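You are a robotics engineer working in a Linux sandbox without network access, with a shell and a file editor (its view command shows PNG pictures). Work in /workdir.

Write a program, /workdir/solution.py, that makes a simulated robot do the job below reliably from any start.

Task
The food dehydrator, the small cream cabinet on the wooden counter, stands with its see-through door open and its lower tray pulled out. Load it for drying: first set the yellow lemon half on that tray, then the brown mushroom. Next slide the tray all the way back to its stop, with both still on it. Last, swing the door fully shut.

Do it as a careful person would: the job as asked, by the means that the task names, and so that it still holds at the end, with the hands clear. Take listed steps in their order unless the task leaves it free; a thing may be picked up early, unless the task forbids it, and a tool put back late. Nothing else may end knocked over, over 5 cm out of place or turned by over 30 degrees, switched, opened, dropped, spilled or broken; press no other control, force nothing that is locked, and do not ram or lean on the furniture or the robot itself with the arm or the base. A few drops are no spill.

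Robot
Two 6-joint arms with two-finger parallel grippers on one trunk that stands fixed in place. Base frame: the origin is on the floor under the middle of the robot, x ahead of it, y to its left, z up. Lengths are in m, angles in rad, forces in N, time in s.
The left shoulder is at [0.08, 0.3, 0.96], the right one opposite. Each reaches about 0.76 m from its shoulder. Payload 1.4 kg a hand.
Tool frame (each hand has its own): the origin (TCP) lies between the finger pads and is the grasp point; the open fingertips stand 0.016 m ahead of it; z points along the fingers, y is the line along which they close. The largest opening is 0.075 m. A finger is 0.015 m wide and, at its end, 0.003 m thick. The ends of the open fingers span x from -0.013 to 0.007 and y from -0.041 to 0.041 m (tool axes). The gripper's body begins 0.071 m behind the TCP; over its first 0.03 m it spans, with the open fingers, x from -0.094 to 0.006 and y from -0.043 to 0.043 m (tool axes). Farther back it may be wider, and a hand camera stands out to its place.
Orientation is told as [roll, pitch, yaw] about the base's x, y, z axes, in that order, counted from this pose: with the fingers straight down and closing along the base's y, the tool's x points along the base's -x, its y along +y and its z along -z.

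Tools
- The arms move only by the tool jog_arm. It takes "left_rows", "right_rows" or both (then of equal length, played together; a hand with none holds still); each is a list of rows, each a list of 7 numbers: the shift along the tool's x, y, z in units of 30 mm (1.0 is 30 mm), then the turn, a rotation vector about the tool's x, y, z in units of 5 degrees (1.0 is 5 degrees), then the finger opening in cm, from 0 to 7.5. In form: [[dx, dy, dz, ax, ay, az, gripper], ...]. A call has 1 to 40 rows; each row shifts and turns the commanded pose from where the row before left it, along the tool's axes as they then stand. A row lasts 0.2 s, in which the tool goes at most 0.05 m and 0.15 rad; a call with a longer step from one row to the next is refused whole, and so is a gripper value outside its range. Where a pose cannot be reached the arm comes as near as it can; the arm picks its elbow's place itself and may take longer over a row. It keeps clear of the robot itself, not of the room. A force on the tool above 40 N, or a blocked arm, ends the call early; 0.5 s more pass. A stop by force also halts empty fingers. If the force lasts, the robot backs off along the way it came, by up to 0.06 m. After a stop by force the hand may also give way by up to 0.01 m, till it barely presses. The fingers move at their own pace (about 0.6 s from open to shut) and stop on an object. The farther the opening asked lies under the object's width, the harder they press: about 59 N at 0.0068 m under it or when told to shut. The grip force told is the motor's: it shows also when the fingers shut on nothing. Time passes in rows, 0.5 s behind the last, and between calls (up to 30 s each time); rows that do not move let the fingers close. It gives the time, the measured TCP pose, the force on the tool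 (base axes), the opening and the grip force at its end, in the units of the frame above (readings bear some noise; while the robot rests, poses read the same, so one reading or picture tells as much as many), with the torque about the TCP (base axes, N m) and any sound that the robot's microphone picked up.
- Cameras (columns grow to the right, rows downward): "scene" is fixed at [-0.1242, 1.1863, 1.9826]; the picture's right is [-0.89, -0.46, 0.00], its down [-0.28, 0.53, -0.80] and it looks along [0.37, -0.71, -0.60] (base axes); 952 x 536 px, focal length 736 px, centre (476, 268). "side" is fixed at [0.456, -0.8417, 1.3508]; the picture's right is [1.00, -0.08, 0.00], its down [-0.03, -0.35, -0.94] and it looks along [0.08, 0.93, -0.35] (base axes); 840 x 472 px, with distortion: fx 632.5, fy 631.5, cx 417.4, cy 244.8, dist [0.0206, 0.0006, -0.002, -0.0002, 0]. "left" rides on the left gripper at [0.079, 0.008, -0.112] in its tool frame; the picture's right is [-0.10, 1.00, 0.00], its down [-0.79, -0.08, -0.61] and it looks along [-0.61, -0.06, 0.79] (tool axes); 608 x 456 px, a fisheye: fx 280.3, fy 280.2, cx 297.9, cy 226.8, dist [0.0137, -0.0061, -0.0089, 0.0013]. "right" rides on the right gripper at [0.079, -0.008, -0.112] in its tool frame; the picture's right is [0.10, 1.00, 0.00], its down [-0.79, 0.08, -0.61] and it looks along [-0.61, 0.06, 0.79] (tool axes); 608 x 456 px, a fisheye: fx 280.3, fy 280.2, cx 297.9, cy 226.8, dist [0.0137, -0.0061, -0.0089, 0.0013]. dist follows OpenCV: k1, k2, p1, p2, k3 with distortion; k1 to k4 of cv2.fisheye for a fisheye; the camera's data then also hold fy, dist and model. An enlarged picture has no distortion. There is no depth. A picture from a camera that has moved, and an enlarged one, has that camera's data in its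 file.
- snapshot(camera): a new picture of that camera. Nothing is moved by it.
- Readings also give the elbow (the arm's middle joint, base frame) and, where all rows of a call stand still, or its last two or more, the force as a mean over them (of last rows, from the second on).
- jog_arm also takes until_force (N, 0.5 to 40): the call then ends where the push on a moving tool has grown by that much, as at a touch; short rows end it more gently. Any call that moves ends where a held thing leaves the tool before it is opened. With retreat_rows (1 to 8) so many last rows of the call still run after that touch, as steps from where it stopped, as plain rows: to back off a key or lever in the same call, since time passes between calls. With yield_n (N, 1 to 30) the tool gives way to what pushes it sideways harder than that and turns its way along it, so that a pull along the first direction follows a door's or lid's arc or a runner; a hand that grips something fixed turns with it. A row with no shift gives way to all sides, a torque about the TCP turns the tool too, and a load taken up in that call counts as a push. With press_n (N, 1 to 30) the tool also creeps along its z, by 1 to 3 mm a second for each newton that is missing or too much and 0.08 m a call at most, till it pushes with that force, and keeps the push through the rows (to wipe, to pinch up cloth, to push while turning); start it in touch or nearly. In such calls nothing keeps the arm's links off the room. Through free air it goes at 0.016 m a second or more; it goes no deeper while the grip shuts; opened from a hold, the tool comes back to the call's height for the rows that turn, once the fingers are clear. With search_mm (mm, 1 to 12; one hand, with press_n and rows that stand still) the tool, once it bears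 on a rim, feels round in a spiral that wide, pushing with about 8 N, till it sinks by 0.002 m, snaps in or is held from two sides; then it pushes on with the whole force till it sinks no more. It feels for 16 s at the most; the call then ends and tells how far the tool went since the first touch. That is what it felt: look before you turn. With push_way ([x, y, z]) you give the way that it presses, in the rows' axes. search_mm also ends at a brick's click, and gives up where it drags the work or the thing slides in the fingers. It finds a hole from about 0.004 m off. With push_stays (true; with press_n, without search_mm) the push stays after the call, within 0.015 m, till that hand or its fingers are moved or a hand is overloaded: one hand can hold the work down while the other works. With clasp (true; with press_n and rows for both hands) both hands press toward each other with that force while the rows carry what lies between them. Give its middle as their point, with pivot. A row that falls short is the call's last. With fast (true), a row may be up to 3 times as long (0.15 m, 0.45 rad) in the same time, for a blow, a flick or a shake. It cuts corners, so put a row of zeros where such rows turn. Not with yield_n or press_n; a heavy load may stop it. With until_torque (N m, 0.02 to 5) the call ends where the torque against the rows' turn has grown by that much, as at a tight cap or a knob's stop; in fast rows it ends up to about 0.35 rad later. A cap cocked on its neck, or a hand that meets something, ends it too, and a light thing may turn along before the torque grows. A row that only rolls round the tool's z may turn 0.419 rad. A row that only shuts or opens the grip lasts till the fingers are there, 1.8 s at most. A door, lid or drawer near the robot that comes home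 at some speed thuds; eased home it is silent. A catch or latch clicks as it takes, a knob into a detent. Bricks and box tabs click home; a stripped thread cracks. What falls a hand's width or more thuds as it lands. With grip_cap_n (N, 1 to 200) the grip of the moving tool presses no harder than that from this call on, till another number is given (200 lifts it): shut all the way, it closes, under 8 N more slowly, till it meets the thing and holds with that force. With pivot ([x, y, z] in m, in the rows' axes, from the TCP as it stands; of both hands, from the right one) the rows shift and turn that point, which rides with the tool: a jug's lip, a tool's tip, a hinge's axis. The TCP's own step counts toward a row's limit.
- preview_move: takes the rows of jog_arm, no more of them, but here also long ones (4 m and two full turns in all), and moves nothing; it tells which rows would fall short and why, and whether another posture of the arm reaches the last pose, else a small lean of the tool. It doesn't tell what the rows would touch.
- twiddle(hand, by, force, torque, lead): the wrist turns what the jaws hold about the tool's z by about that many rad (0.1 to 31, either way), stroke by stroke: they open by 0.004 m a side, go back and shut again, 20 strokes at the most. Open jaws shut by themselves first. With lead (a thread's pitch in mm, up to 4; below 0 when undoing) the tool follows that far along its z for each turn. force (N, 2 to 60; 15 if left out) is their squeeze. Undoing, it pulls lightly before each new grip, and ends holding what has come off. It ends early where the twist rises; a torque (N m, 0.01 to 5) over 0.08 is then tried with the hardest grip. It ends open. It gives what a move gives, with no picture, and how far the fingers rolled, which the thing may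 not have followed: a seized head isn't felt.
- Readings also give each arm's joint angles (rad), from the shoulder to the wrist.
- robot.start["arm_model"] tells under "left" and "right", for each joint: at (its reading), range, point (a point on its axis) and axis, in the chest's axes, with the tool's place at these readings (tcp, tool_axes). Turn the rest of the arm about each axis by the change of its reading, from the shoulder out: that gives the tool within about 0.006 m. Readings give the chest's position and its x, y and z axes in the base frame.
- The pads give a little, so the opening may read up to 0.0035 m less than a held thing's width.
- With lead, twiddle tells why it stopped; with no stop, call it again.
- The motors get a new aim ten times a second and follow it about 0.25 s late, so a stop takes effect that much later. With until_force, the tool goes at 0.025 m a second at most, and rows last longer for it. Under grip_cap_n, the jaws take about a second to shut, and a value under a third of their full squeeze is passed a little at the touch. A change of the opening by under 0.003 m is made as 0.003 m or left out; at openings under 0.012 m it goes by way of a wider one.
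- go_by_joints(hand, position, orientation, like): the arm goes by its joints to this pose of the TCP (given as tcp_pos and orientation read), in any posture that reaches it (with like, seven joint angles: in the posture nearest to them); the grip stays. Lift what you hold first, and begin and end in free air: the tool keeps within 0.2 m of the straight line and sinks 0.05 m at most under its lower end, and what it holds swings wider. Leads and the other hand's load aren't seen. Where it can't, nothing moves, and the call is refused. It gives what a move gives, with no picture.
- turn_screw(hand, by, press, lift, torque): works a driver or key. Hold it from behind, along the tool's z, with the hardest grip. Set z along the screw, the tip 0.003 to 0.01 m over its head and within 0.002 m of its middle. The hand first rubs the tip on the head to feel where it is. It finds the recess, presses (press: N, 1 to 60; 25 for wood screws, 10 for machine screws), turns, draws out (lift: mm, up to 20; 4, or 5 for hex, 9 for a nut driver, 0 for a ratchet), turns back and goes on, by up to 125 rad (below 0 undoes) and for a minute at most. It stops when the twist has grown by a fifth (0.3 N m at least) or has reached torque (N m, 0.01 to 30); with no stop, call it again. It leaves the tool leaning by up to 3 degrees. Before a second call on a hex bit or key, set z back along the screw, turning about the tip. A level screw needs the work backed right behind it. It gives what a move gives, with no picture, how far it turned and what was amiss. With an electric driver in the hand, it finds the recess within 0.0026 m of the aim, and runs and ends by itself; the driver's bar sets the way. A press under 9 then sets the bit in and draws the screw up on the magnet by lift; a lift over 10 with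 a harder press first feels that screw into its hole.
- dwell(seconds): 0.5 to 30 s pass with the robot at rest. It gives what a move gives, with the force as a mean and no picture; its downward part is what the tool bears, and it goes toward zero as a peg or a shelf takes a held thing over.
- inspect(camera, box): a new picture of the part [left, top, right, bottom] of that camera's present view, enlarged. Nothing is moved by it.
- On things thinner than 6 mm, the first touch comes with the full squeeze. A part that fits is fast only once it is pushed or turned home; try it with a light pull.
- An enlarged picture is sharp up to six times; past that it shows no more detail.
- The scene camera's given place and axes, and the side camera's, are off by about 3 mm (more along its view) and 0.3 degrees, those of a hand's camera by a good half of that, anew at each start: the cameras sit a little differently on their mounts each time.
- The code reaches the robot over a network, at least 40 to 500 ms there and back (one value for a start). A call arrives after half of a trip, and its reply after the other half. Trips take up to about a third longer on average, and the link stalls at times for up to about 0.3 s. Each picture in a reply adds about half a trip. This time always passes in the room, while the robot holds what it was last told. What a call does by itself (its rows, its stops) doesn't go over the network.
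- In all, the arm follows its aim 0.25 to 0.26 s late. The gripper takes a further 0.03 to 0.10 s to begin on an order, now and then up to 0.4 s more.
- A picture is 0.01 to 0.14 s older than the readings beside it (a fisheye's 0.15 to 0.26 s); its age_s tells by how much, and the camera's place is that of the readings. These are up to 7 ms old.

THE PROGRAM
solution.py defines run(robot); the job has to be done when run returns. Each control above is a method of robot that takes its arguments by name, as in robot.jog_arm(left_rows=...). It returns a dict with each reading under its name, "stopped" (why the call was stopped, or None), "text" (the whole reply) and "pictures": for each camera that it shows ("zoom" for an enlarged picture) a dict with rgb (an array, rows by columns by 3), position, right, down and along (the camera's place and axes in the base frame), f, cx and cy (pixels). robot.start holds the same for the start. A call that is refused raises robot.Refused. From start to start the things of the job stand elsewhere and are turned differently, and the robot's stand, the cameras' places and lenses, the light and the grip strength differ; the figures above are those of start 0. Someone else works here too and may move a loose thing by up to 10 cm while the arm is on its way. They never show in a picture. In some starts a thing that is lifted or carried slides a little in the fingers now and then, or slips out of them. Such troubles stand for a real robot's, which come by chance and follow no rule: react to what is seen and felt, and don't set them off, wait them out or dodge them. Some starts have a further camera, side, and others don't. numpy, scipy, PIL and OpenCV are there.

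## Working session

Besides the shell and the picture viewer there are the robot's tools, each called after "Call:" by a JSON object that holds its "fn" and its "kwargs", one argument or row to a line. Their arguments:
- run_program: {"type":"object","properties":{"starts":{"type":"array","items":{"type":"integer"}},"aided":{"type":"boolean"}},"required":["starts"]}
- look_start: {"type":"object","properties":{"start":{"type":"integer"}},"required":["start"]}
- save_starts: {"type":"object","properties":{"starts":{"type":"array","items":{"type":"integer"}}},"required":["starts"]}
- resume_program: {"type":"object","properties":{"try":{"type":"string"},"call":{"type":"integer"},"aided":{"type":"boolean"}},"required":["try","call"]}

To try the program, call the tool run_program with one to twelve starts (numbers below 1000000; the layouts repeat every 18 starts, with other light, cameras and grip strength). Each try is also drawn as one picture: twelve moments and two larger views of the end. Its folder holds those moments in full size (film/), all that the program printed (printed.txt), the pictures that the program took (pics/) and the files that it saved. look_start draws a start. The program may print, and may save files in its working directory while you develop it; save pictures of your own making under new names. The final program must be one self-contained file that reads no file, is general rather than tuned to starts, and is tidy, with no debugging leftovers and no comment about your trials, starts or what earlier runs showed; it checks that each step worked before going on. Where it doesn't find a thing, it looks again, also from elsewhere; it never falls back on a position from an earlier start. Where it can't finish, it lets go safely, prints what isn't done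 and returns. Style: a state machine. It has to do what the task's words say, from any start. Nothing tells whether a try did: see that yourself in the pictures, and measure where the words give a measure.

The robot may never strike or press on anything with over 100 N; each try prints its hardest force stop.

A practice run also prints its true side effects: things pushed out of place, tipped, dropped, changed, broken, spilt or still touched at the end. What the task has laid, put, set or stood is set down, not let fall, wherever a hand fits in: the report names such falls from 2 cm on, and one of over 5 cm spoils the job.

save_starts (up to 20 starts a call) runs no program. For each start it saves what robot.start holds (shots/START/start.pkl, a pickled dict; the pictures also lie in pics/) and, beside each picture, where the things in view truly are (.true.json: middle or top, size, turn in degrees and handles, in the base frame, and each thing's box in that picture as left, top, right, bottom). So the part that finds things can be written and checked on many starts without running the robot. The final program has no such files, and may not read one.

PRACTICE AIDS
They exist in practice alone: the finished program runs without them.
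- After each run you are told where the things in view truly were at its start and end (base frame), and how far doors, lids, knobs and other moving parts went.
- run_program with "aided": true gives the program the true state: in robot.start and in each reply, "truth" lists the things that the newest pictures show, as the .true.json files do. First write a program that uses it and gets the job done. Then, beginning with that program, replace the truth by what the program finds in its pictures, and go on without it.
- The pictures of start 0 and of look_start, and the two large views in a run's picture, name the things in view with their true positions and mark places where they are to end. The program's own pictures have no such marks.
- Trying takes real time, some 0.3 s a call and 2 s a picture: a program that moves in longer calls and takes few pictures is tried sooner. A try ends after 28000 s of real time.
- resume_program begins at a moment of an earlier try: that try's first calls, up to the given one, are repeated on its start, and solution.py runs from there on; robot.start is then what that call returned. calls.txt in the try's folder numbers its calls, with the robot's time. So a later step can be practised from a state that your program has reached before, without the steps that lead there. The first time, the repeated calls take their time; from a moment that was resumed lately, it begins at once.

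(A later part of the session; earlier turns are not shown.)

View /tmp/m.png

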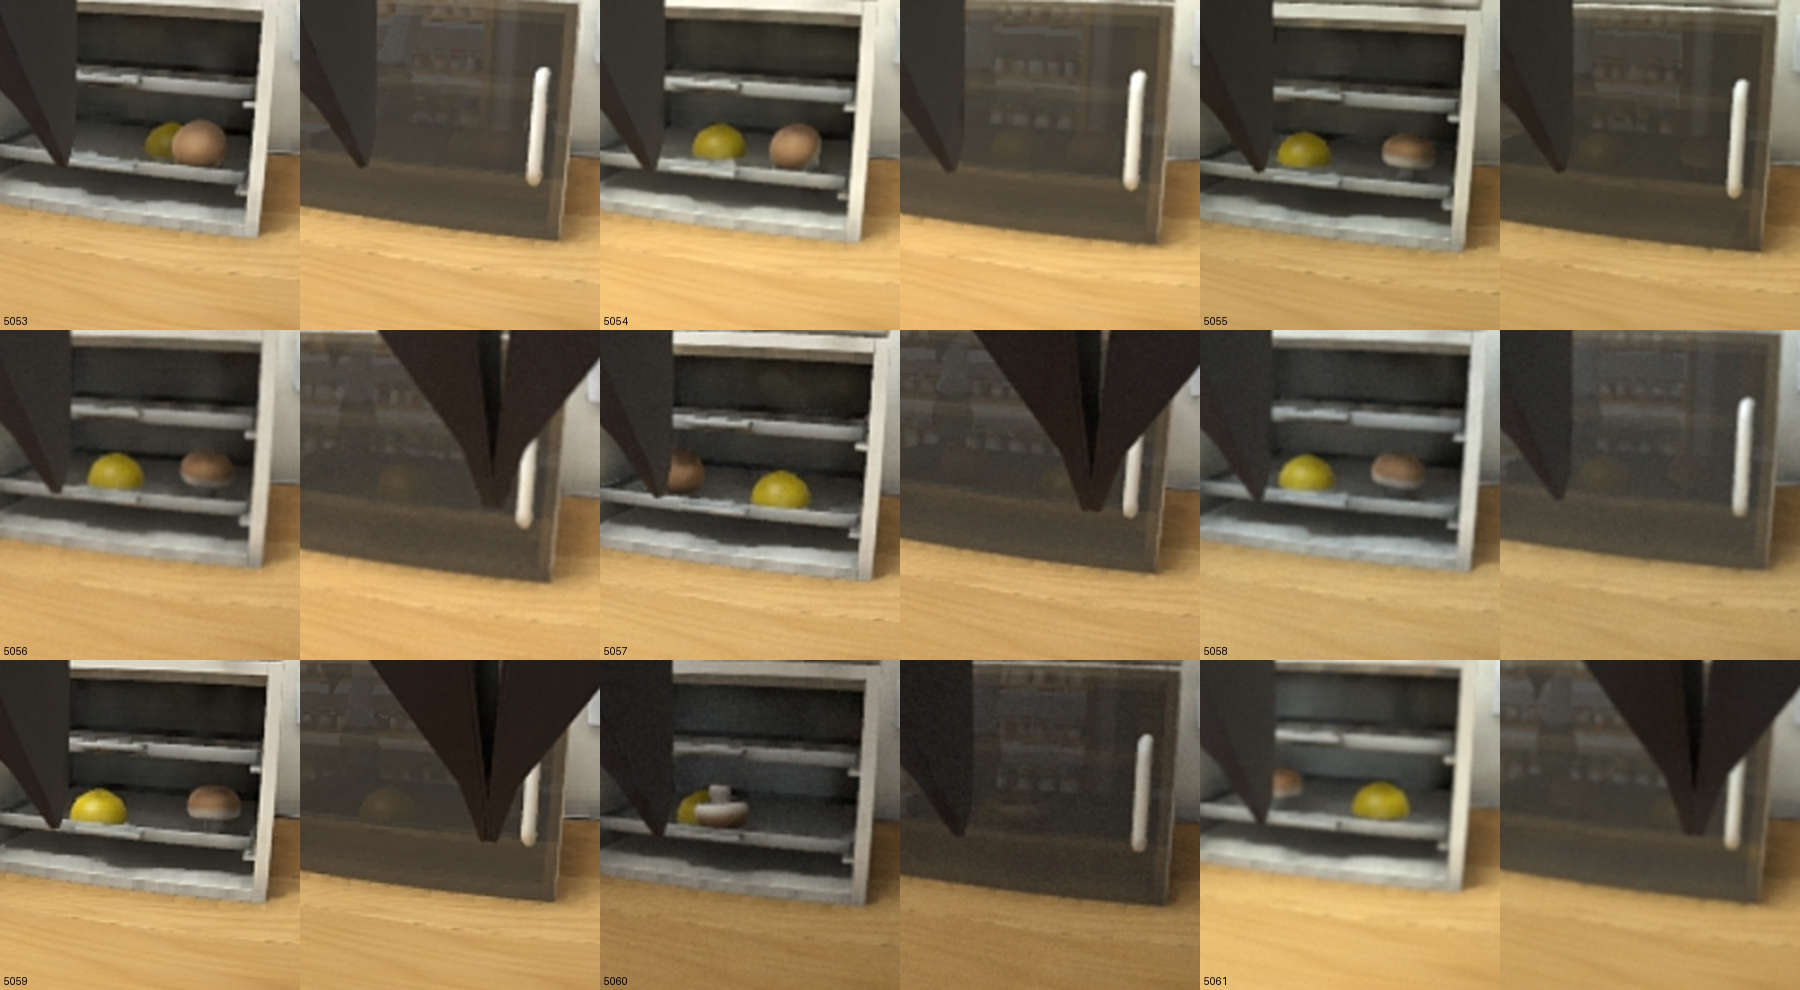

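```bash
cd /workdir/runs; ls -d 074* ; d=$(ls -d 074*/*5060* 074*5060* 2>/dev/null | head -1); echo $d; ls $d | head; cat $d/printed.txt; cut -c1-200 $d/calls.txt | awk '{print}' | sed -n 1,170p | cut -c1-140 | head -175
```

```text
074_start5053
074_start5054
074_start5055
074_start5056
074_start5057
074_start5058
074_start5059
074_start5060
074_start5061
074_start5060
calls.txt
film
film.png
pics
printed.txt
solution.py
1 0.1 s snapshot
2 0.5 s snapshot
3 2.7 s inspect
4 3.1 s inspect
5 9.1 s jog_arm
6 9.3 s snapshot
7 10.2 s inspect
8 10.5 s inspect
9 18.5 s jog_arm
10 23.6 s jog_arm
11 23.8 s snapshot
12 25.6 s jog_arm
13 27.8 s jog_arm
14 29.3 s jog_arm
15 30.9 s jog_arm
16 31.1 s snapshot
17 32.8 s jog_arm
18 33.9 s jog_arm
19 35.4 s jog_arm
20 37.8 s jog_arm
21 38.0 s snapshot
22 50.5 s jog_arm
23 51.4 s jog_arm
24 52.6 s jog_arm
25 52.8 s snapshot
26 54.9 s jog_arm
27 56.2 s jog_arm
28 57.7 s jog_arm
29 59.9 s jog_arm
30 62.0 s jog_arm
31 68.7 s jog_arm
32 68.9 s snapshot
33 69.7 s inspect
34 70.0 s inspect
35 79.0 s jog_arm
36 83.2 s jog_arm
37 84.3 s jog_arm
38 84.5 s snapshot
39 86.3 s jog_arm
40 88.4 s jog_arm
41 89.9 s jog_arm
42 91.5 s jog_arm
43 91.7 s snapshot
44 93.8 s jog_arm
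45 98.0 s jog_arm
46 98.3 s snapshot
47 99.0 s inspect
48 99.4 s inspect
49 107.2 s jog_arm
50 111.3 s jog_arm
51 112.5 s jog_arm
52 113.6 s jog_arm
53 114.7 s jog_arm
54 114.9 s snapshot
55 116.6 s jog_arm
56 118.9 s jog_arm
57 120.5 s jog_arm
58 122.0 s jog_arm
59 122.2 s snapshot
60 124.2 s jog_arm
61 125.3 s jog_arm
62 126.4 s jog_arm
63 127.7 s jog_arm
64 128.8 s jog_arm
65 129.9 s jog_arm
66 132.2 s jog_arm
67 132.4 s snapshot
68 144.5 s jog_arm
69 145.4 s jog_arm
70 145.6 s snapshot
71 147.9 s jog_arm
72 149.2 s jog_arm
73 150.9 s jog_arm
74 152.4 s jog_arm
75 153.7 s jog_arm
76 155.8 s jog_arm
77 161.1 s jog_arm
78 161.2 s snapshot
79 162.0 s inspect
80 162.3 s inspect
81 170.6 s jog_arm
82 170.8 s snapshot
83 171.1 s snapshot
84 171.5 s inspect
85 171.8 s inspect
86 172.4 s snapshot
87 173.1 s inspect
88 173.4 s inspect
89 182.0 s jog_arm
90 182.2 s snapshot
91 182.6 s snapshot
92 182.9 s inspect
93 183.2 s inspect
94 183.9 s snapshot
95 184.7 s inspect
96 185.0 s inspect
97 194.1 s jog_arm
98 194.3 s snapshot
99 194.6 s snapshot
100 194.9 s inspect
101 195.2 s inspect
102 195.8 s snapshot
103 196.6 s inspect
104 196.8 s inspect
105 203.5 s jog_arm
106 209.9 s jog_arm
107 210.2 s snapshot
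108 212.3 s jog_arm
109 213.8 s jog_arm
110 222.5 s jog_arm
111 228.2 s jog_arm
112 230.1 s jog_arm
113 235.2 s jog_arm
114 241.6 s jog_arm
115 243.9 s jog_arm
116 245.8 s jog_arm
117 247.7 s jog_arm
118 249.6 s jog_arm
119 251.6 s jog_arm
120 253.5 s jog_arm
121 255.4 s jog_arm
122 257.3 s jog_arm
123 259.2 s jog_arm
124 261.1 s jog_arm
125 263.0 s jog_arm
126 264.9 s jog_arm
127 266.8 s jog_arm
128 268.8 s jog_arm
129 270.9 s jog_arm
130 272.0 s jog_arm
131 273.7 s jog_arm
132 280.9 s jog_arm
133 281.1 s snapshot
134 281.5 s snapshot
135 281.8 s inspect
136 282.1 s inspect
137 282.7 s snapshot
138 283.4 s inspect
139 283.7 s inspect
140 295.5 s jog_arm
141 303.1 s jog_arm
142 303.3 s snapshot
143 312.4 s jog_arm
144 314.1 s jog_arm
145 316.4 s jog_arm
146 318.5 s jog_arm
147 320.6 s jog_arm
148 322.7 s jog_arm
149 324.8 s jog_arm
150 327.0 s jog_arm
151 329.1 s jog_arm
152 331.2 s jog_arm
153 333.3 s jog_arm
154 335.4 s jog_arm
155 337.5 s jog_arm
156 339.5 s jog_arm
157 345.2 s jog_arm
158 345.4 s snapshot
159 346.2 s snapshot
160 347.1 s inspect
161 347.4 s inspect
```

```bash
cd /workdir/runs/074_start5060; ls pics | grep png | tr '\n' ' '; python3 - <<'E'
from PIL import Image, ImageDraw
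import glob
fs=sorted(glob.glob('pics/*_right.png'))
print(len(fs))
fs=fs[:20]
W,H=380,285
m=Image.new('RGB',(W*5,H*4))
for i,f in enumerate(fs):
    im=Image.open(f).convert('RGB').resize((W,H)); ImageDraw.Draw(im).text((3,3),f[5:],fill=(255,0,0))
    m.paste(im,((i%5)*W,(i//5)*H))
m.save('/tmp/m.png')
E
```

```text
000_left.png 000_right.png 000_scene.png 000_side.png 001_scene.png 002_side.png 003_zoom.png 004_zoom.png 007_right.png 008_zoom.png 009_zoom.png 014_right.png 020_right.png 026_right.png 031_right.png 041_right.png 042_zoom.png 043_zoom.png 049_right.png 055_right.png 059_right.png 060_zoom.png 061_zoom.png 069_right.png 075_right.png 084_right.png 088_right.png 098_right.png 099_zoom.png 100_zoom.png 103_scene.png 104_side.png 105_zoom.png 106_zoom.png 107_right.png 108_zoom.png 109_zoom.png 112_scene.png 113_side.png 114_zoom.png 115_zoom.png 116_right.png 117_zoom.png 118_zoom.png 121_scene.png 122_side.png 123_zoom.png 124_zoom.png 125_right.png 126_zoom.png 127_zoom.png 131_right.png 162_scene.png 163_side.png 164_zoom.png 165_zoom.png 166_right.png 167_zoom.png 168_zoom.png 172_left.png 190_left.png 191_right.png 192_zoom.png 193_zoom.png 21
```

View /tmp/m.png

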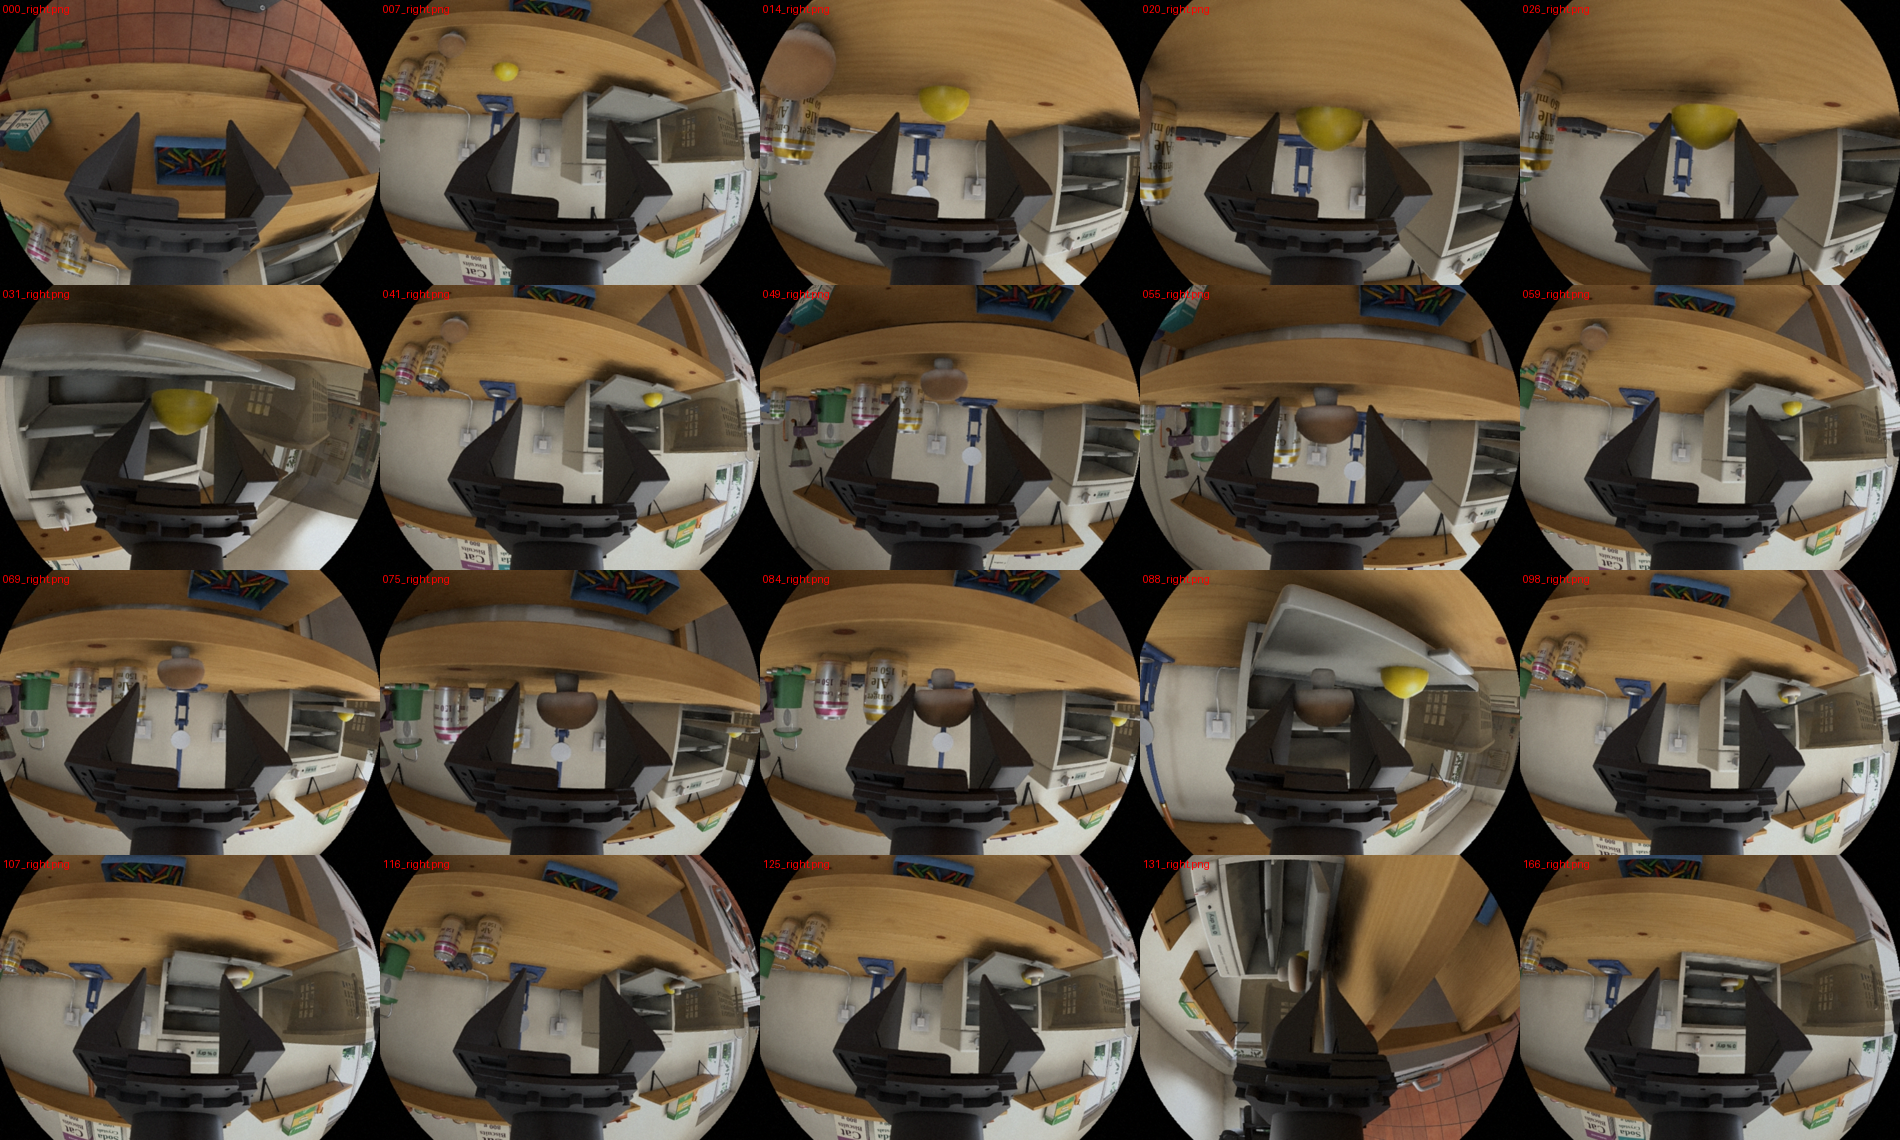

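```bash
cd /workdir; ls runs/074_start5060/film; grep -n "def " solution.py | cut -c1-130
```

```text
00_0s.png
01_19s.png
02_50s.png
03_69s.png
04_98s.png
05_120s.png
06_161s.png
07_182s.png
08_210s.png
09_248s.png
10_303s.png
11_348s.png
47:def unit(v):
51:def turn(rotvec):
55:def rotvec(matrix):
59:def combinations(*values):
63:def places(middle, axes, *spans):
69:def heading(yaw):
74:def tool_axes(yaw, tilt, roll=0.0):
90:    def local(self, points):
93:    def distance(self, points):
98:    def hides(self, eye, points):
115:    def distance(self, points):
127:    def distance(self, points):
141:    def axes(self):
145:    def tray_front(self):
148:    def point(self, local):
151:    def local(self, points):
154:    def at_tray_height(self, points):
157:    def box(self, low, high):
160:    def shell(self):
167:    def tray(self, upper=False):
173:    def door(self):
179:    def dial(self):
182:    def counter(self, piled=0.0):
185:    def off_limits(self):
213:def finger_balls(opening):
218:def tip_corners(opening):
235:    def __init__(self, start, hand):
244:    def solve(self, tcp, axes):
256:        def inner(a, b, c):
259:        def from_upright(v):
272:    def balls(self, tcp, axes, opening):
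283:    def effect(self, tcp, axes):
305:    def __init__(self, picture):
324:    def pixels(self, local):
344:    def project(self, points):
347:    def size_of(self, length, point):
353:    def index(self, uv):
358:    def shows(self, uv):
362:    def block(self, centres, radii, margin):
369:    def contrast(self, uv, normal):
376:    def edge_maps(self, reach):
386:    def thin_edges(self, angle):
393:    def edge_score(self, uv, normal, reach):
397:    def nearest_edges(self, uv, normal, reach):
410:def image_normals(view, points, tangents):
416:def moved(picture, twist, position):
421:def hand_view(picture, tcp, axes, opening):
441:def box_edges(box, eye, spacing, outline_only):
460:def cabinet_edges(cabinet, eye, spacing):
492:def mean_edge_score(view, uv, normal, reach):
498:def search_cabinet(views, reach_from, like):
513:def fit_edges(shape_of, views, spread, widths, start=None):
531:        def misses(y):
546:def refine_cabinet(views, guess):
548:    def cabinet_of(x):
551:    def shape_of(now):
556:            def place(x, local=cabinet.local(points), on_tray=on_tray, eye=view.eye, k=5 + 6 * k):
569:def sight_cabinet(view, tcp, cabinet, effect, covariance):
578:    def edges(now, spacing):
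584:        def place(x, along=0.0):
603:def outline_score(views, boxes, solids, keep):
616:def door_score(views, cabinet):
623:def tray_score(views, cabinet):
629:def find_door(views, cabinet, angles, bias=0.0):
635:def find_tray(views, cabinet):
644:def above(value, limit, softness):
648:def looks_like_lemon(brightness, warmth, redness):
652:def looks_like_mushroom(brightness, warmth, redness):
657:def looks_like_metal(brightness, warmth, _redness):
677:    def radius(self):
681:    def width(self):
685:    def release(self):
689:    def height(self):
693:    def middle(self):
696:    def depth(self, axis):
702:    def outline(self, middle, axis, eye, count):
726:    def resting(cls, kind, spot, axis=UP):
730:    def foot(self):
733:    def bulk(self):
737:def rounded(*corners):
759:def wood_colour(view, cabinet):
767:def thing_scores(view, wood, kind, middles, axis, solids):
774:    def sample(where):
781:    def mean(values, seen):
784:    def likeness(uv):
797:def can_scores(view, wood, feet, solids):
810:def pooled(results):
816:def peaks(points, score, apart, least):
825:def fit_food(views, food, spread, solids=()):
827:    def shape_of(now):
839:def find_food(views, cabinet, kind, cans, loaded):
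853:    def scores(where, axis):
871:def find_cans(views, cabinet):
877:def spot_food(view, cabinet, food, held):
906:def shifted(pose, shift):
913:    def __init__(self, robot, hand, readings):
923:    def width(self):
927:    def squeeze(self):
931:    def holds(self):
936:    def force(self):
939:    def reading(self):
944:    def pose(self):
949:    def balls(self):
952:    def bulk(self):
958:    def reading_for(self, tcp, axes):
965:    def command(self):
970:    def jog(self, rows, openings=None, **limits):
990:    def follow(self, poses, step):
1011:    def go(self, poses, step, within=0.005):
1020:    def slide(self, pose, way, stations, step):
1027:    def press(self, pose, way, give):
1044:    def miss(self, pose):
1048:    def open_to(self, opening, **limits):
1052:    def grip(self, kind):
1070:    def shut(self, force):
1074:    def snapshot(self):
1077:    def view(self, picture):
1083:    def sight(self, view, cabinet):
1116:    def of(cls, food, pose):
1120:    def at(self, pose):
1125:    def level_tilt(self):
1129:    def points(self):
1137:def clearance(arm, tcp, axes, opening, solids, touchable=(), load=None):
1149:def spare_reach(arm, tcp, axes):
1156:def plan_path(arm, goal, cabinet, solids, load=None, margin=0.03):
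1163:    def paths(bends, count):
1170:    def costs(bends):
1197:def bearing(arm, point):
1202:def merit(gap, spare):
1208:def stroke(tcp, axes, way, count):
1214:def grasp_pose(food, axes, pad):
1227:    def pose(self, food):
1231:def plan_grasps(arm, food, support, solids, tried):
1259:def plan_lift(arm, load, approach, solids):
1270:def resting_pose(load, spot, axes):
1281:def placing_options(arm, load, cabinet, solids, leans=(0.0,)):
1292:    def within_rim(x, y):
1302:def plan_placing(arm, load, cabinet, solids, next_kind=None):
1322:def touch_pose(point, inward, axes, opening):
1330:def plan_push(arm, cabinet, solids):
1348:def door_touch(arm, cabinet, angle, short, radius, height, tilt, slant):
1364:def plan_swing(arm, cabinet, solids):
1403:    def __init__(self, robot):
1417:    def run(self):
1431:    def fixed_view(self, picture):
1437:    def close_ups(self, low, high):
1449:    def look(self, arm):
1458:    def solids(self, arm, without=()):
1466:    def move(self, arm, goal, within=0.005):
1470:    def withdraw(self, arm):
1477:    def find(self, views, kind):
1485:    def plan_placing(self, load):
1490:    def spot(self, view, food):
1500:    def check_load(self, view):
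1512:    def locate(self):
1534:    def look_around(self):
1545:    def survey(self):
1565:    def look_again(self):
1572:    def approach(self):
1590:    def close_in(self):
1610:    def take(self):
1621:    def carry(self):
1629:    def set_down(self):
1646:    def push_tray(self):
1672:    def swing_door(self):
1694:    def check_door(self):
1704:    def recover(self):
1717:    def give_up(self):
1739:def run(robot):
```

View /workdir/runs/074_start5060/film.png

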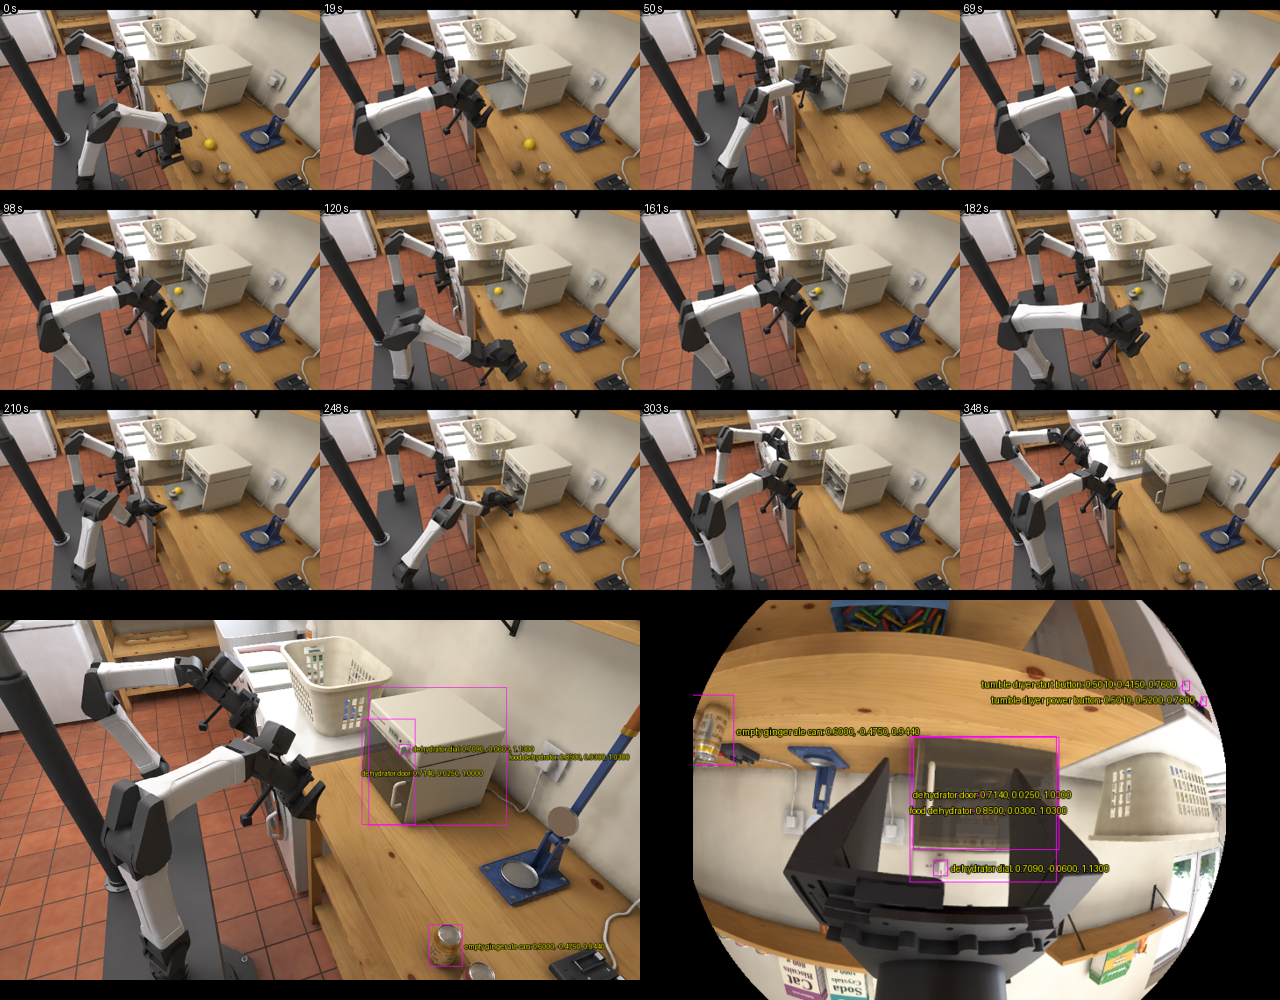

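```bash
cd /workdir; sed -n 900,1135p solution.py
```

```text
class Blocked(Exception):
    """A move met something or lost its load, or no free way was found."""


def shifted(pose, shift):
    return pose[0] + shift, pose[1]


class Arm:
    """One arm. Its poses are the hand's true ones, as far as the sightings so far tell."""

    def __init__(self, robot, hand, readings):
        self.robot, self.hand, self.readings = robot, hand, readings
        self.kinematics = Kinematics(robot.start, hand)
        self.errors, self.covariance = np.zeros(len(FIRST_DOUBT)), np.diag(FIRST_DOUBT ** 2)
        self.opening = self.width
        self.aim = self.reading()       # the reading that the present command gives in free air
        self.drag = np.zeros(6)         # which way friction holds each joint back, from -1 to 1
        self.clicks = 0                 # how many were heard while it moved

    @property
    def width(self):
        return float(np.clip(self.readings[f"{self.hand}_grip_width"], 0, WIDE_OPEN))

    @property
    def squeeze(self):
        return self.readings[f"{self.hand}_gripper_force"]

    @property
    def holds(self):
        """Whether the fingers press on something as thick as the food."""
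        return self.width > 0.025 and self.squeeze > 0.45

    @property
    def force(self):
        return np.array(self.readings[f"{self.hand}_wrist_force"])

    def reading(self):
        angles = self.readings[f"{self.hand}_orientation"]
        axes = Rotation.from_euler("xyz", angles).as_matrix() @ FINGERS_DOWN
        return np.array(self.readings[f"{self.hand}_tcp_pos"]), axes

    def pose(self):
        tcp, axes = self.reading()
        error = self.kinematics.effect(tcp, axes) @ self.errors
        return tcp + error[3:], turn(error[:3]) @ axes

    def balls(self):
        return self.kinematics.balls(*self.pose(), self.width)

    def bulk(self):
        """The arm as an obstacle to the other one."""
        centres, radii = self.balls()
        keep = [2, 14, 22, 34, 37, *range(-11, -3)]
        return Balls(centres[keep], np.maximum(radii[keep], 0.05))

    def reading_for(self, tcp, axes):
        read_tcp, read_axes = tcp, axes
        for _ in range(3):
            error = self.kinematics.effect(read_tcp, read_axes) @ self.errors
            read_tcp, read_axes = tcp - error[3:], turn(-error[:3]) @ axes
        return read_tcp, read_axes

    def command(self):
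        tcp, axes = self.aim
        lead = self.kinematics.effect(tcp, axes)[:, :6] @ (FRICTION_LAG * self.drag)
        return tcp + lead[3:], turn(lead[:3]) @ axes

    def jog(self, rows, openings=None, **limits):
        """Play rows of [shift, turn]; returns why they were stopped, or None."""
        rows = [[*map(float, row), 100 * float(opening)]
                for row, opening in zip(rows, openings or [self.opening] * len(rows))]
        for first in range(0, len(rows), MOST_ROWS):
            try:
                reply = self.robot.jog_arm(**{f"{self.hand}_rows": rows[first:first + MOST_ROWS]}, **limits)
            except self.robot.Refused as refusal:
                reply = {"stopped": str(refusal)}
            self.readings.update(reply)
            self.clicks += "click" in str(reply.get("heard"))
            if reply["stopped"]:
                self.aim, self.drag = self.reading(), np.zeros(6)
                return reply["stopped"]
            if "out of reach" in reply["text"]:
                wanted, self.aim = self.aim, self.reading()
                if np.linalg.norm(wanted[0] - self.aim[0]) > 0.02:
                    return "a pose on its way is out of reach"
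        return None

    def follow(self, poses, step):
        """Go through the poses in straight lines, leading each joint by what friction takes."""
        rows, travel, command = [], 0.0, self.command()
        for pose in poses:
            (tcp, axes), (to_tcp, to_axes) = self.aim, self.reading_for(*pose)
            shift, twist = to_tcp - tcp, rotvec(to_axes @ axes.T)
            count = int(max(np.linalg.norm(shift) / step, np.linalg.norm(twist) / min(5 * step, 0.1))) + 1
            for share in np.arange(1, count + 1) / count:
                self.aim = tcp + share * shift, turn(share * twist) @ axes
                effect = self.kinematics.effect(*self.aim)[:, :6]
                joints = np.linalg.lstsq(effect, np.concatenate([twist, shift]) / count, rcond=1e-3)[0]
                self.drag = np.clip(self.drag + 8 * joints / FRICTION_LAG, -1, 1)
                (was, was_axes), command = command, self.command()
                rows.append(np.concatenate([(command[0] - was) @ was_axes / ROW_SHIFT,
                                            rotvec(was_axes.T @ command[1]) / ROW_TURN]))
            travel += np.linalg.norm(shift) + 0.15 * np.linalg.norm(twist)
        self.covariance = self.covariance + np.diag(DRIFT ** 2) * (min(travel, 0.3) / 0.3)
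        stopped = self.jog(rows + [np.zeros(6)])
        if stopped:
            raise Blocked(f"the {self.hand} arm: {stopped}")

    def go(self, poses, step, within=0.005):
        """Go through the poses in free air, then make up for what the soft joints leave of the last one."""
        self.follow(poses, step)
        for _ in range(3):
            self.aim = self.reading()
            if self.miss(poses[-1]) < within:
                break
            self.follow(poses[-1:], CAREFUL)

    def slide(self, pose, way, stations, step):
        """Go along a line to these distances past the pose, steering back onto the line at each."""
        for distance in stations:
            self.follow([shifted(pose, distance * way)], step)
            stray = self.reading()[0] - self.aim[0]
            self.aim = shifted(self.aim, np.clip(stray - (stray @ way) * way, -0.008, 0.008))

    def press(self, pose, way, give):
        """Push on from just before the pose until the hand is held back by `give`; returns how far past it that is.

        Half as much will do if the force has grown too. Alone it won't, as the joints move in small jerks.
        """
        history = []
        for depth in np.arange(-0.006, 0.04, 0.6 * give):
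            self.follow([shifted(pose, depth * way)], EASE)
            reached, force = (self.pose()[0] - pose[0]) @ way, -self.force @ way
            now = np.array([depth - reached, force])
            lag, strain = now - np.median(history or [now], 0)
            history.append(now)
            held_back = lag > (give / 2 if strain > 4 else give) and reached > -0.009
            if held_back or reached > OVERRUN or force > 30:
                break
        return reached

    def miss(self, pose):
        tcp, axes = self.pose()
        return max(np.linalg.norm(pose[0] - tcp), 0.1 * np.linalg.norm(rotvec(pose[1] @ axes.T)))

    def open_to(self, opening, **limits):
        self.opening = opening
        self.jog([np.zeros(6)] * 2, **limits)

    def grip(self, kind):
        """Close gently on food of this kind, a millimetre farther at each go; returns whether the fingers hold.

        Jaws that are held back from the opening asked snap on by a further step. So for soft food the nip is
        less than their least step: they make that whole step, and so are past the opening asked when they stop.
        """
        gape = kind.gape
        steps = [*np.arange(gape + JAW_STEP, self.opening - JAW_STEP, JAW_STEP)[::-1]]
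        self.jog([np.zeros(6)] * len(steps), steps, grip_cap_n=kind.cap)
        for _ in range(7):
            self.open_to(gape, grip_cap_n=kind.cap)
            gape = self.width - 0.0008
            self.open_to(self.width - kind.nip)
            if self.squeeze > LEAST_SQUEEZE:
                return True
            self.open_to(gape + JAW_STEP)
        return False

    def shut(self, force):
        self.opening = 0.0
        self.jog([np.zeros(6)] * 3, grip_cap_n=force)

    def snapshot(self):
        return self.robot.snapshot(camera=self.hand)["pictures"][self.hand]

    def view(self, picture):
        """A picture just taken by this hand, with its camera where it truly is."""
        (read_tcp, read_axes), (tcp, axes) = self.reading(), self.pose()
        twist = axes @ read_axes.T
        return hand_view(moved(picture, twist, tcp + twist @ (picture["position"] - read_tcp)), tcp, axes, self.width)

    def sight(self, view, cabinet):
        """Learn the arm's errors from the cabinet in a hand picture; returns whether that worked."""
        effect = self.kinematics.effect(*self.reading())
        change, covariance, share = sight_cabinet(view, self.pose()[0], cabinet, effect, self.covariance)
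        if share < GOOD_FIT:
            return False
        self.errors = self.errors + change[:-1]
        self.covariance = covariance[:-1, :-1] + np.diag(DRIFT ** 2) * 0.1
        return True


# ------------------------------------------------------------------ planning

FINGER_COUNT = 2 * len(FINGER_BALLS)
HAND_COUNT = FINGER_COUNT + len(BODY_BALLS) + len(CAMERA_BALLS) + 2     # with the wrist and the knuckle
USUAL_TILT = np.radians(55)
CARRY_HEIGHT, CARRY_INSET = 0.04, 0.11      # a load travels no higher over the counter, and no nearer its edge
HOVER = 0.028                       # a load waits this high over the tray
RUN_UP, DOOR_RUN_UP = 0.04, 0.027   # a push begins this far before the tray, or the door
PUSH_OPENING = 0.005
HAND_OVER = np.radians(25)          # an arm that can't shut the door leaves it at least this wide
SURE_SLANT = np.radians(54)         # the fingers meet the door farther off square only if nothing else will do


@dataclass(frozen=True, eq=False)
class Load:
    """Food in the hand. All is in the tool frame; `plumb` was upright while the food still rested."""
    kind: Kind
    middle: np.ndarray
    axis: np.ndarray
    plumb: np.ndarray

    @classmethod
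    def of(cls, food, pose):
        tcp, axes = pose
        return cls(food.kind, (food.middle - tcp) @ axes, food.axis @ axes, UP @ axes)

    def at(self, pose):
        tcp, axes = pose
        return Food(self.kind, tcp + axes @ self.middle, axes @ self.axis)

    @property
    def level_tilt(self):
        """The hand's tilt at which the food lies as it lay."""
        return np.arctan2(-self.plumb[0], -self.plumb[2])

    def points(self):
        kind = self.kind
        side = unit(np.cross(self.axis, [0.01, 1.0, 0.0]))
        ring = heading(np.arange(8) * np.pi / 4)[:, :2] @ np.stack([side, np.cross(self.axis, side)])
        rims = [(kind.stand, 0.0), *kind.profile[[0, 6, -1]]]
        return self.middle + np.vstack([r * ring + (z - kind.middle) * self.axis for r, z in rims])
```

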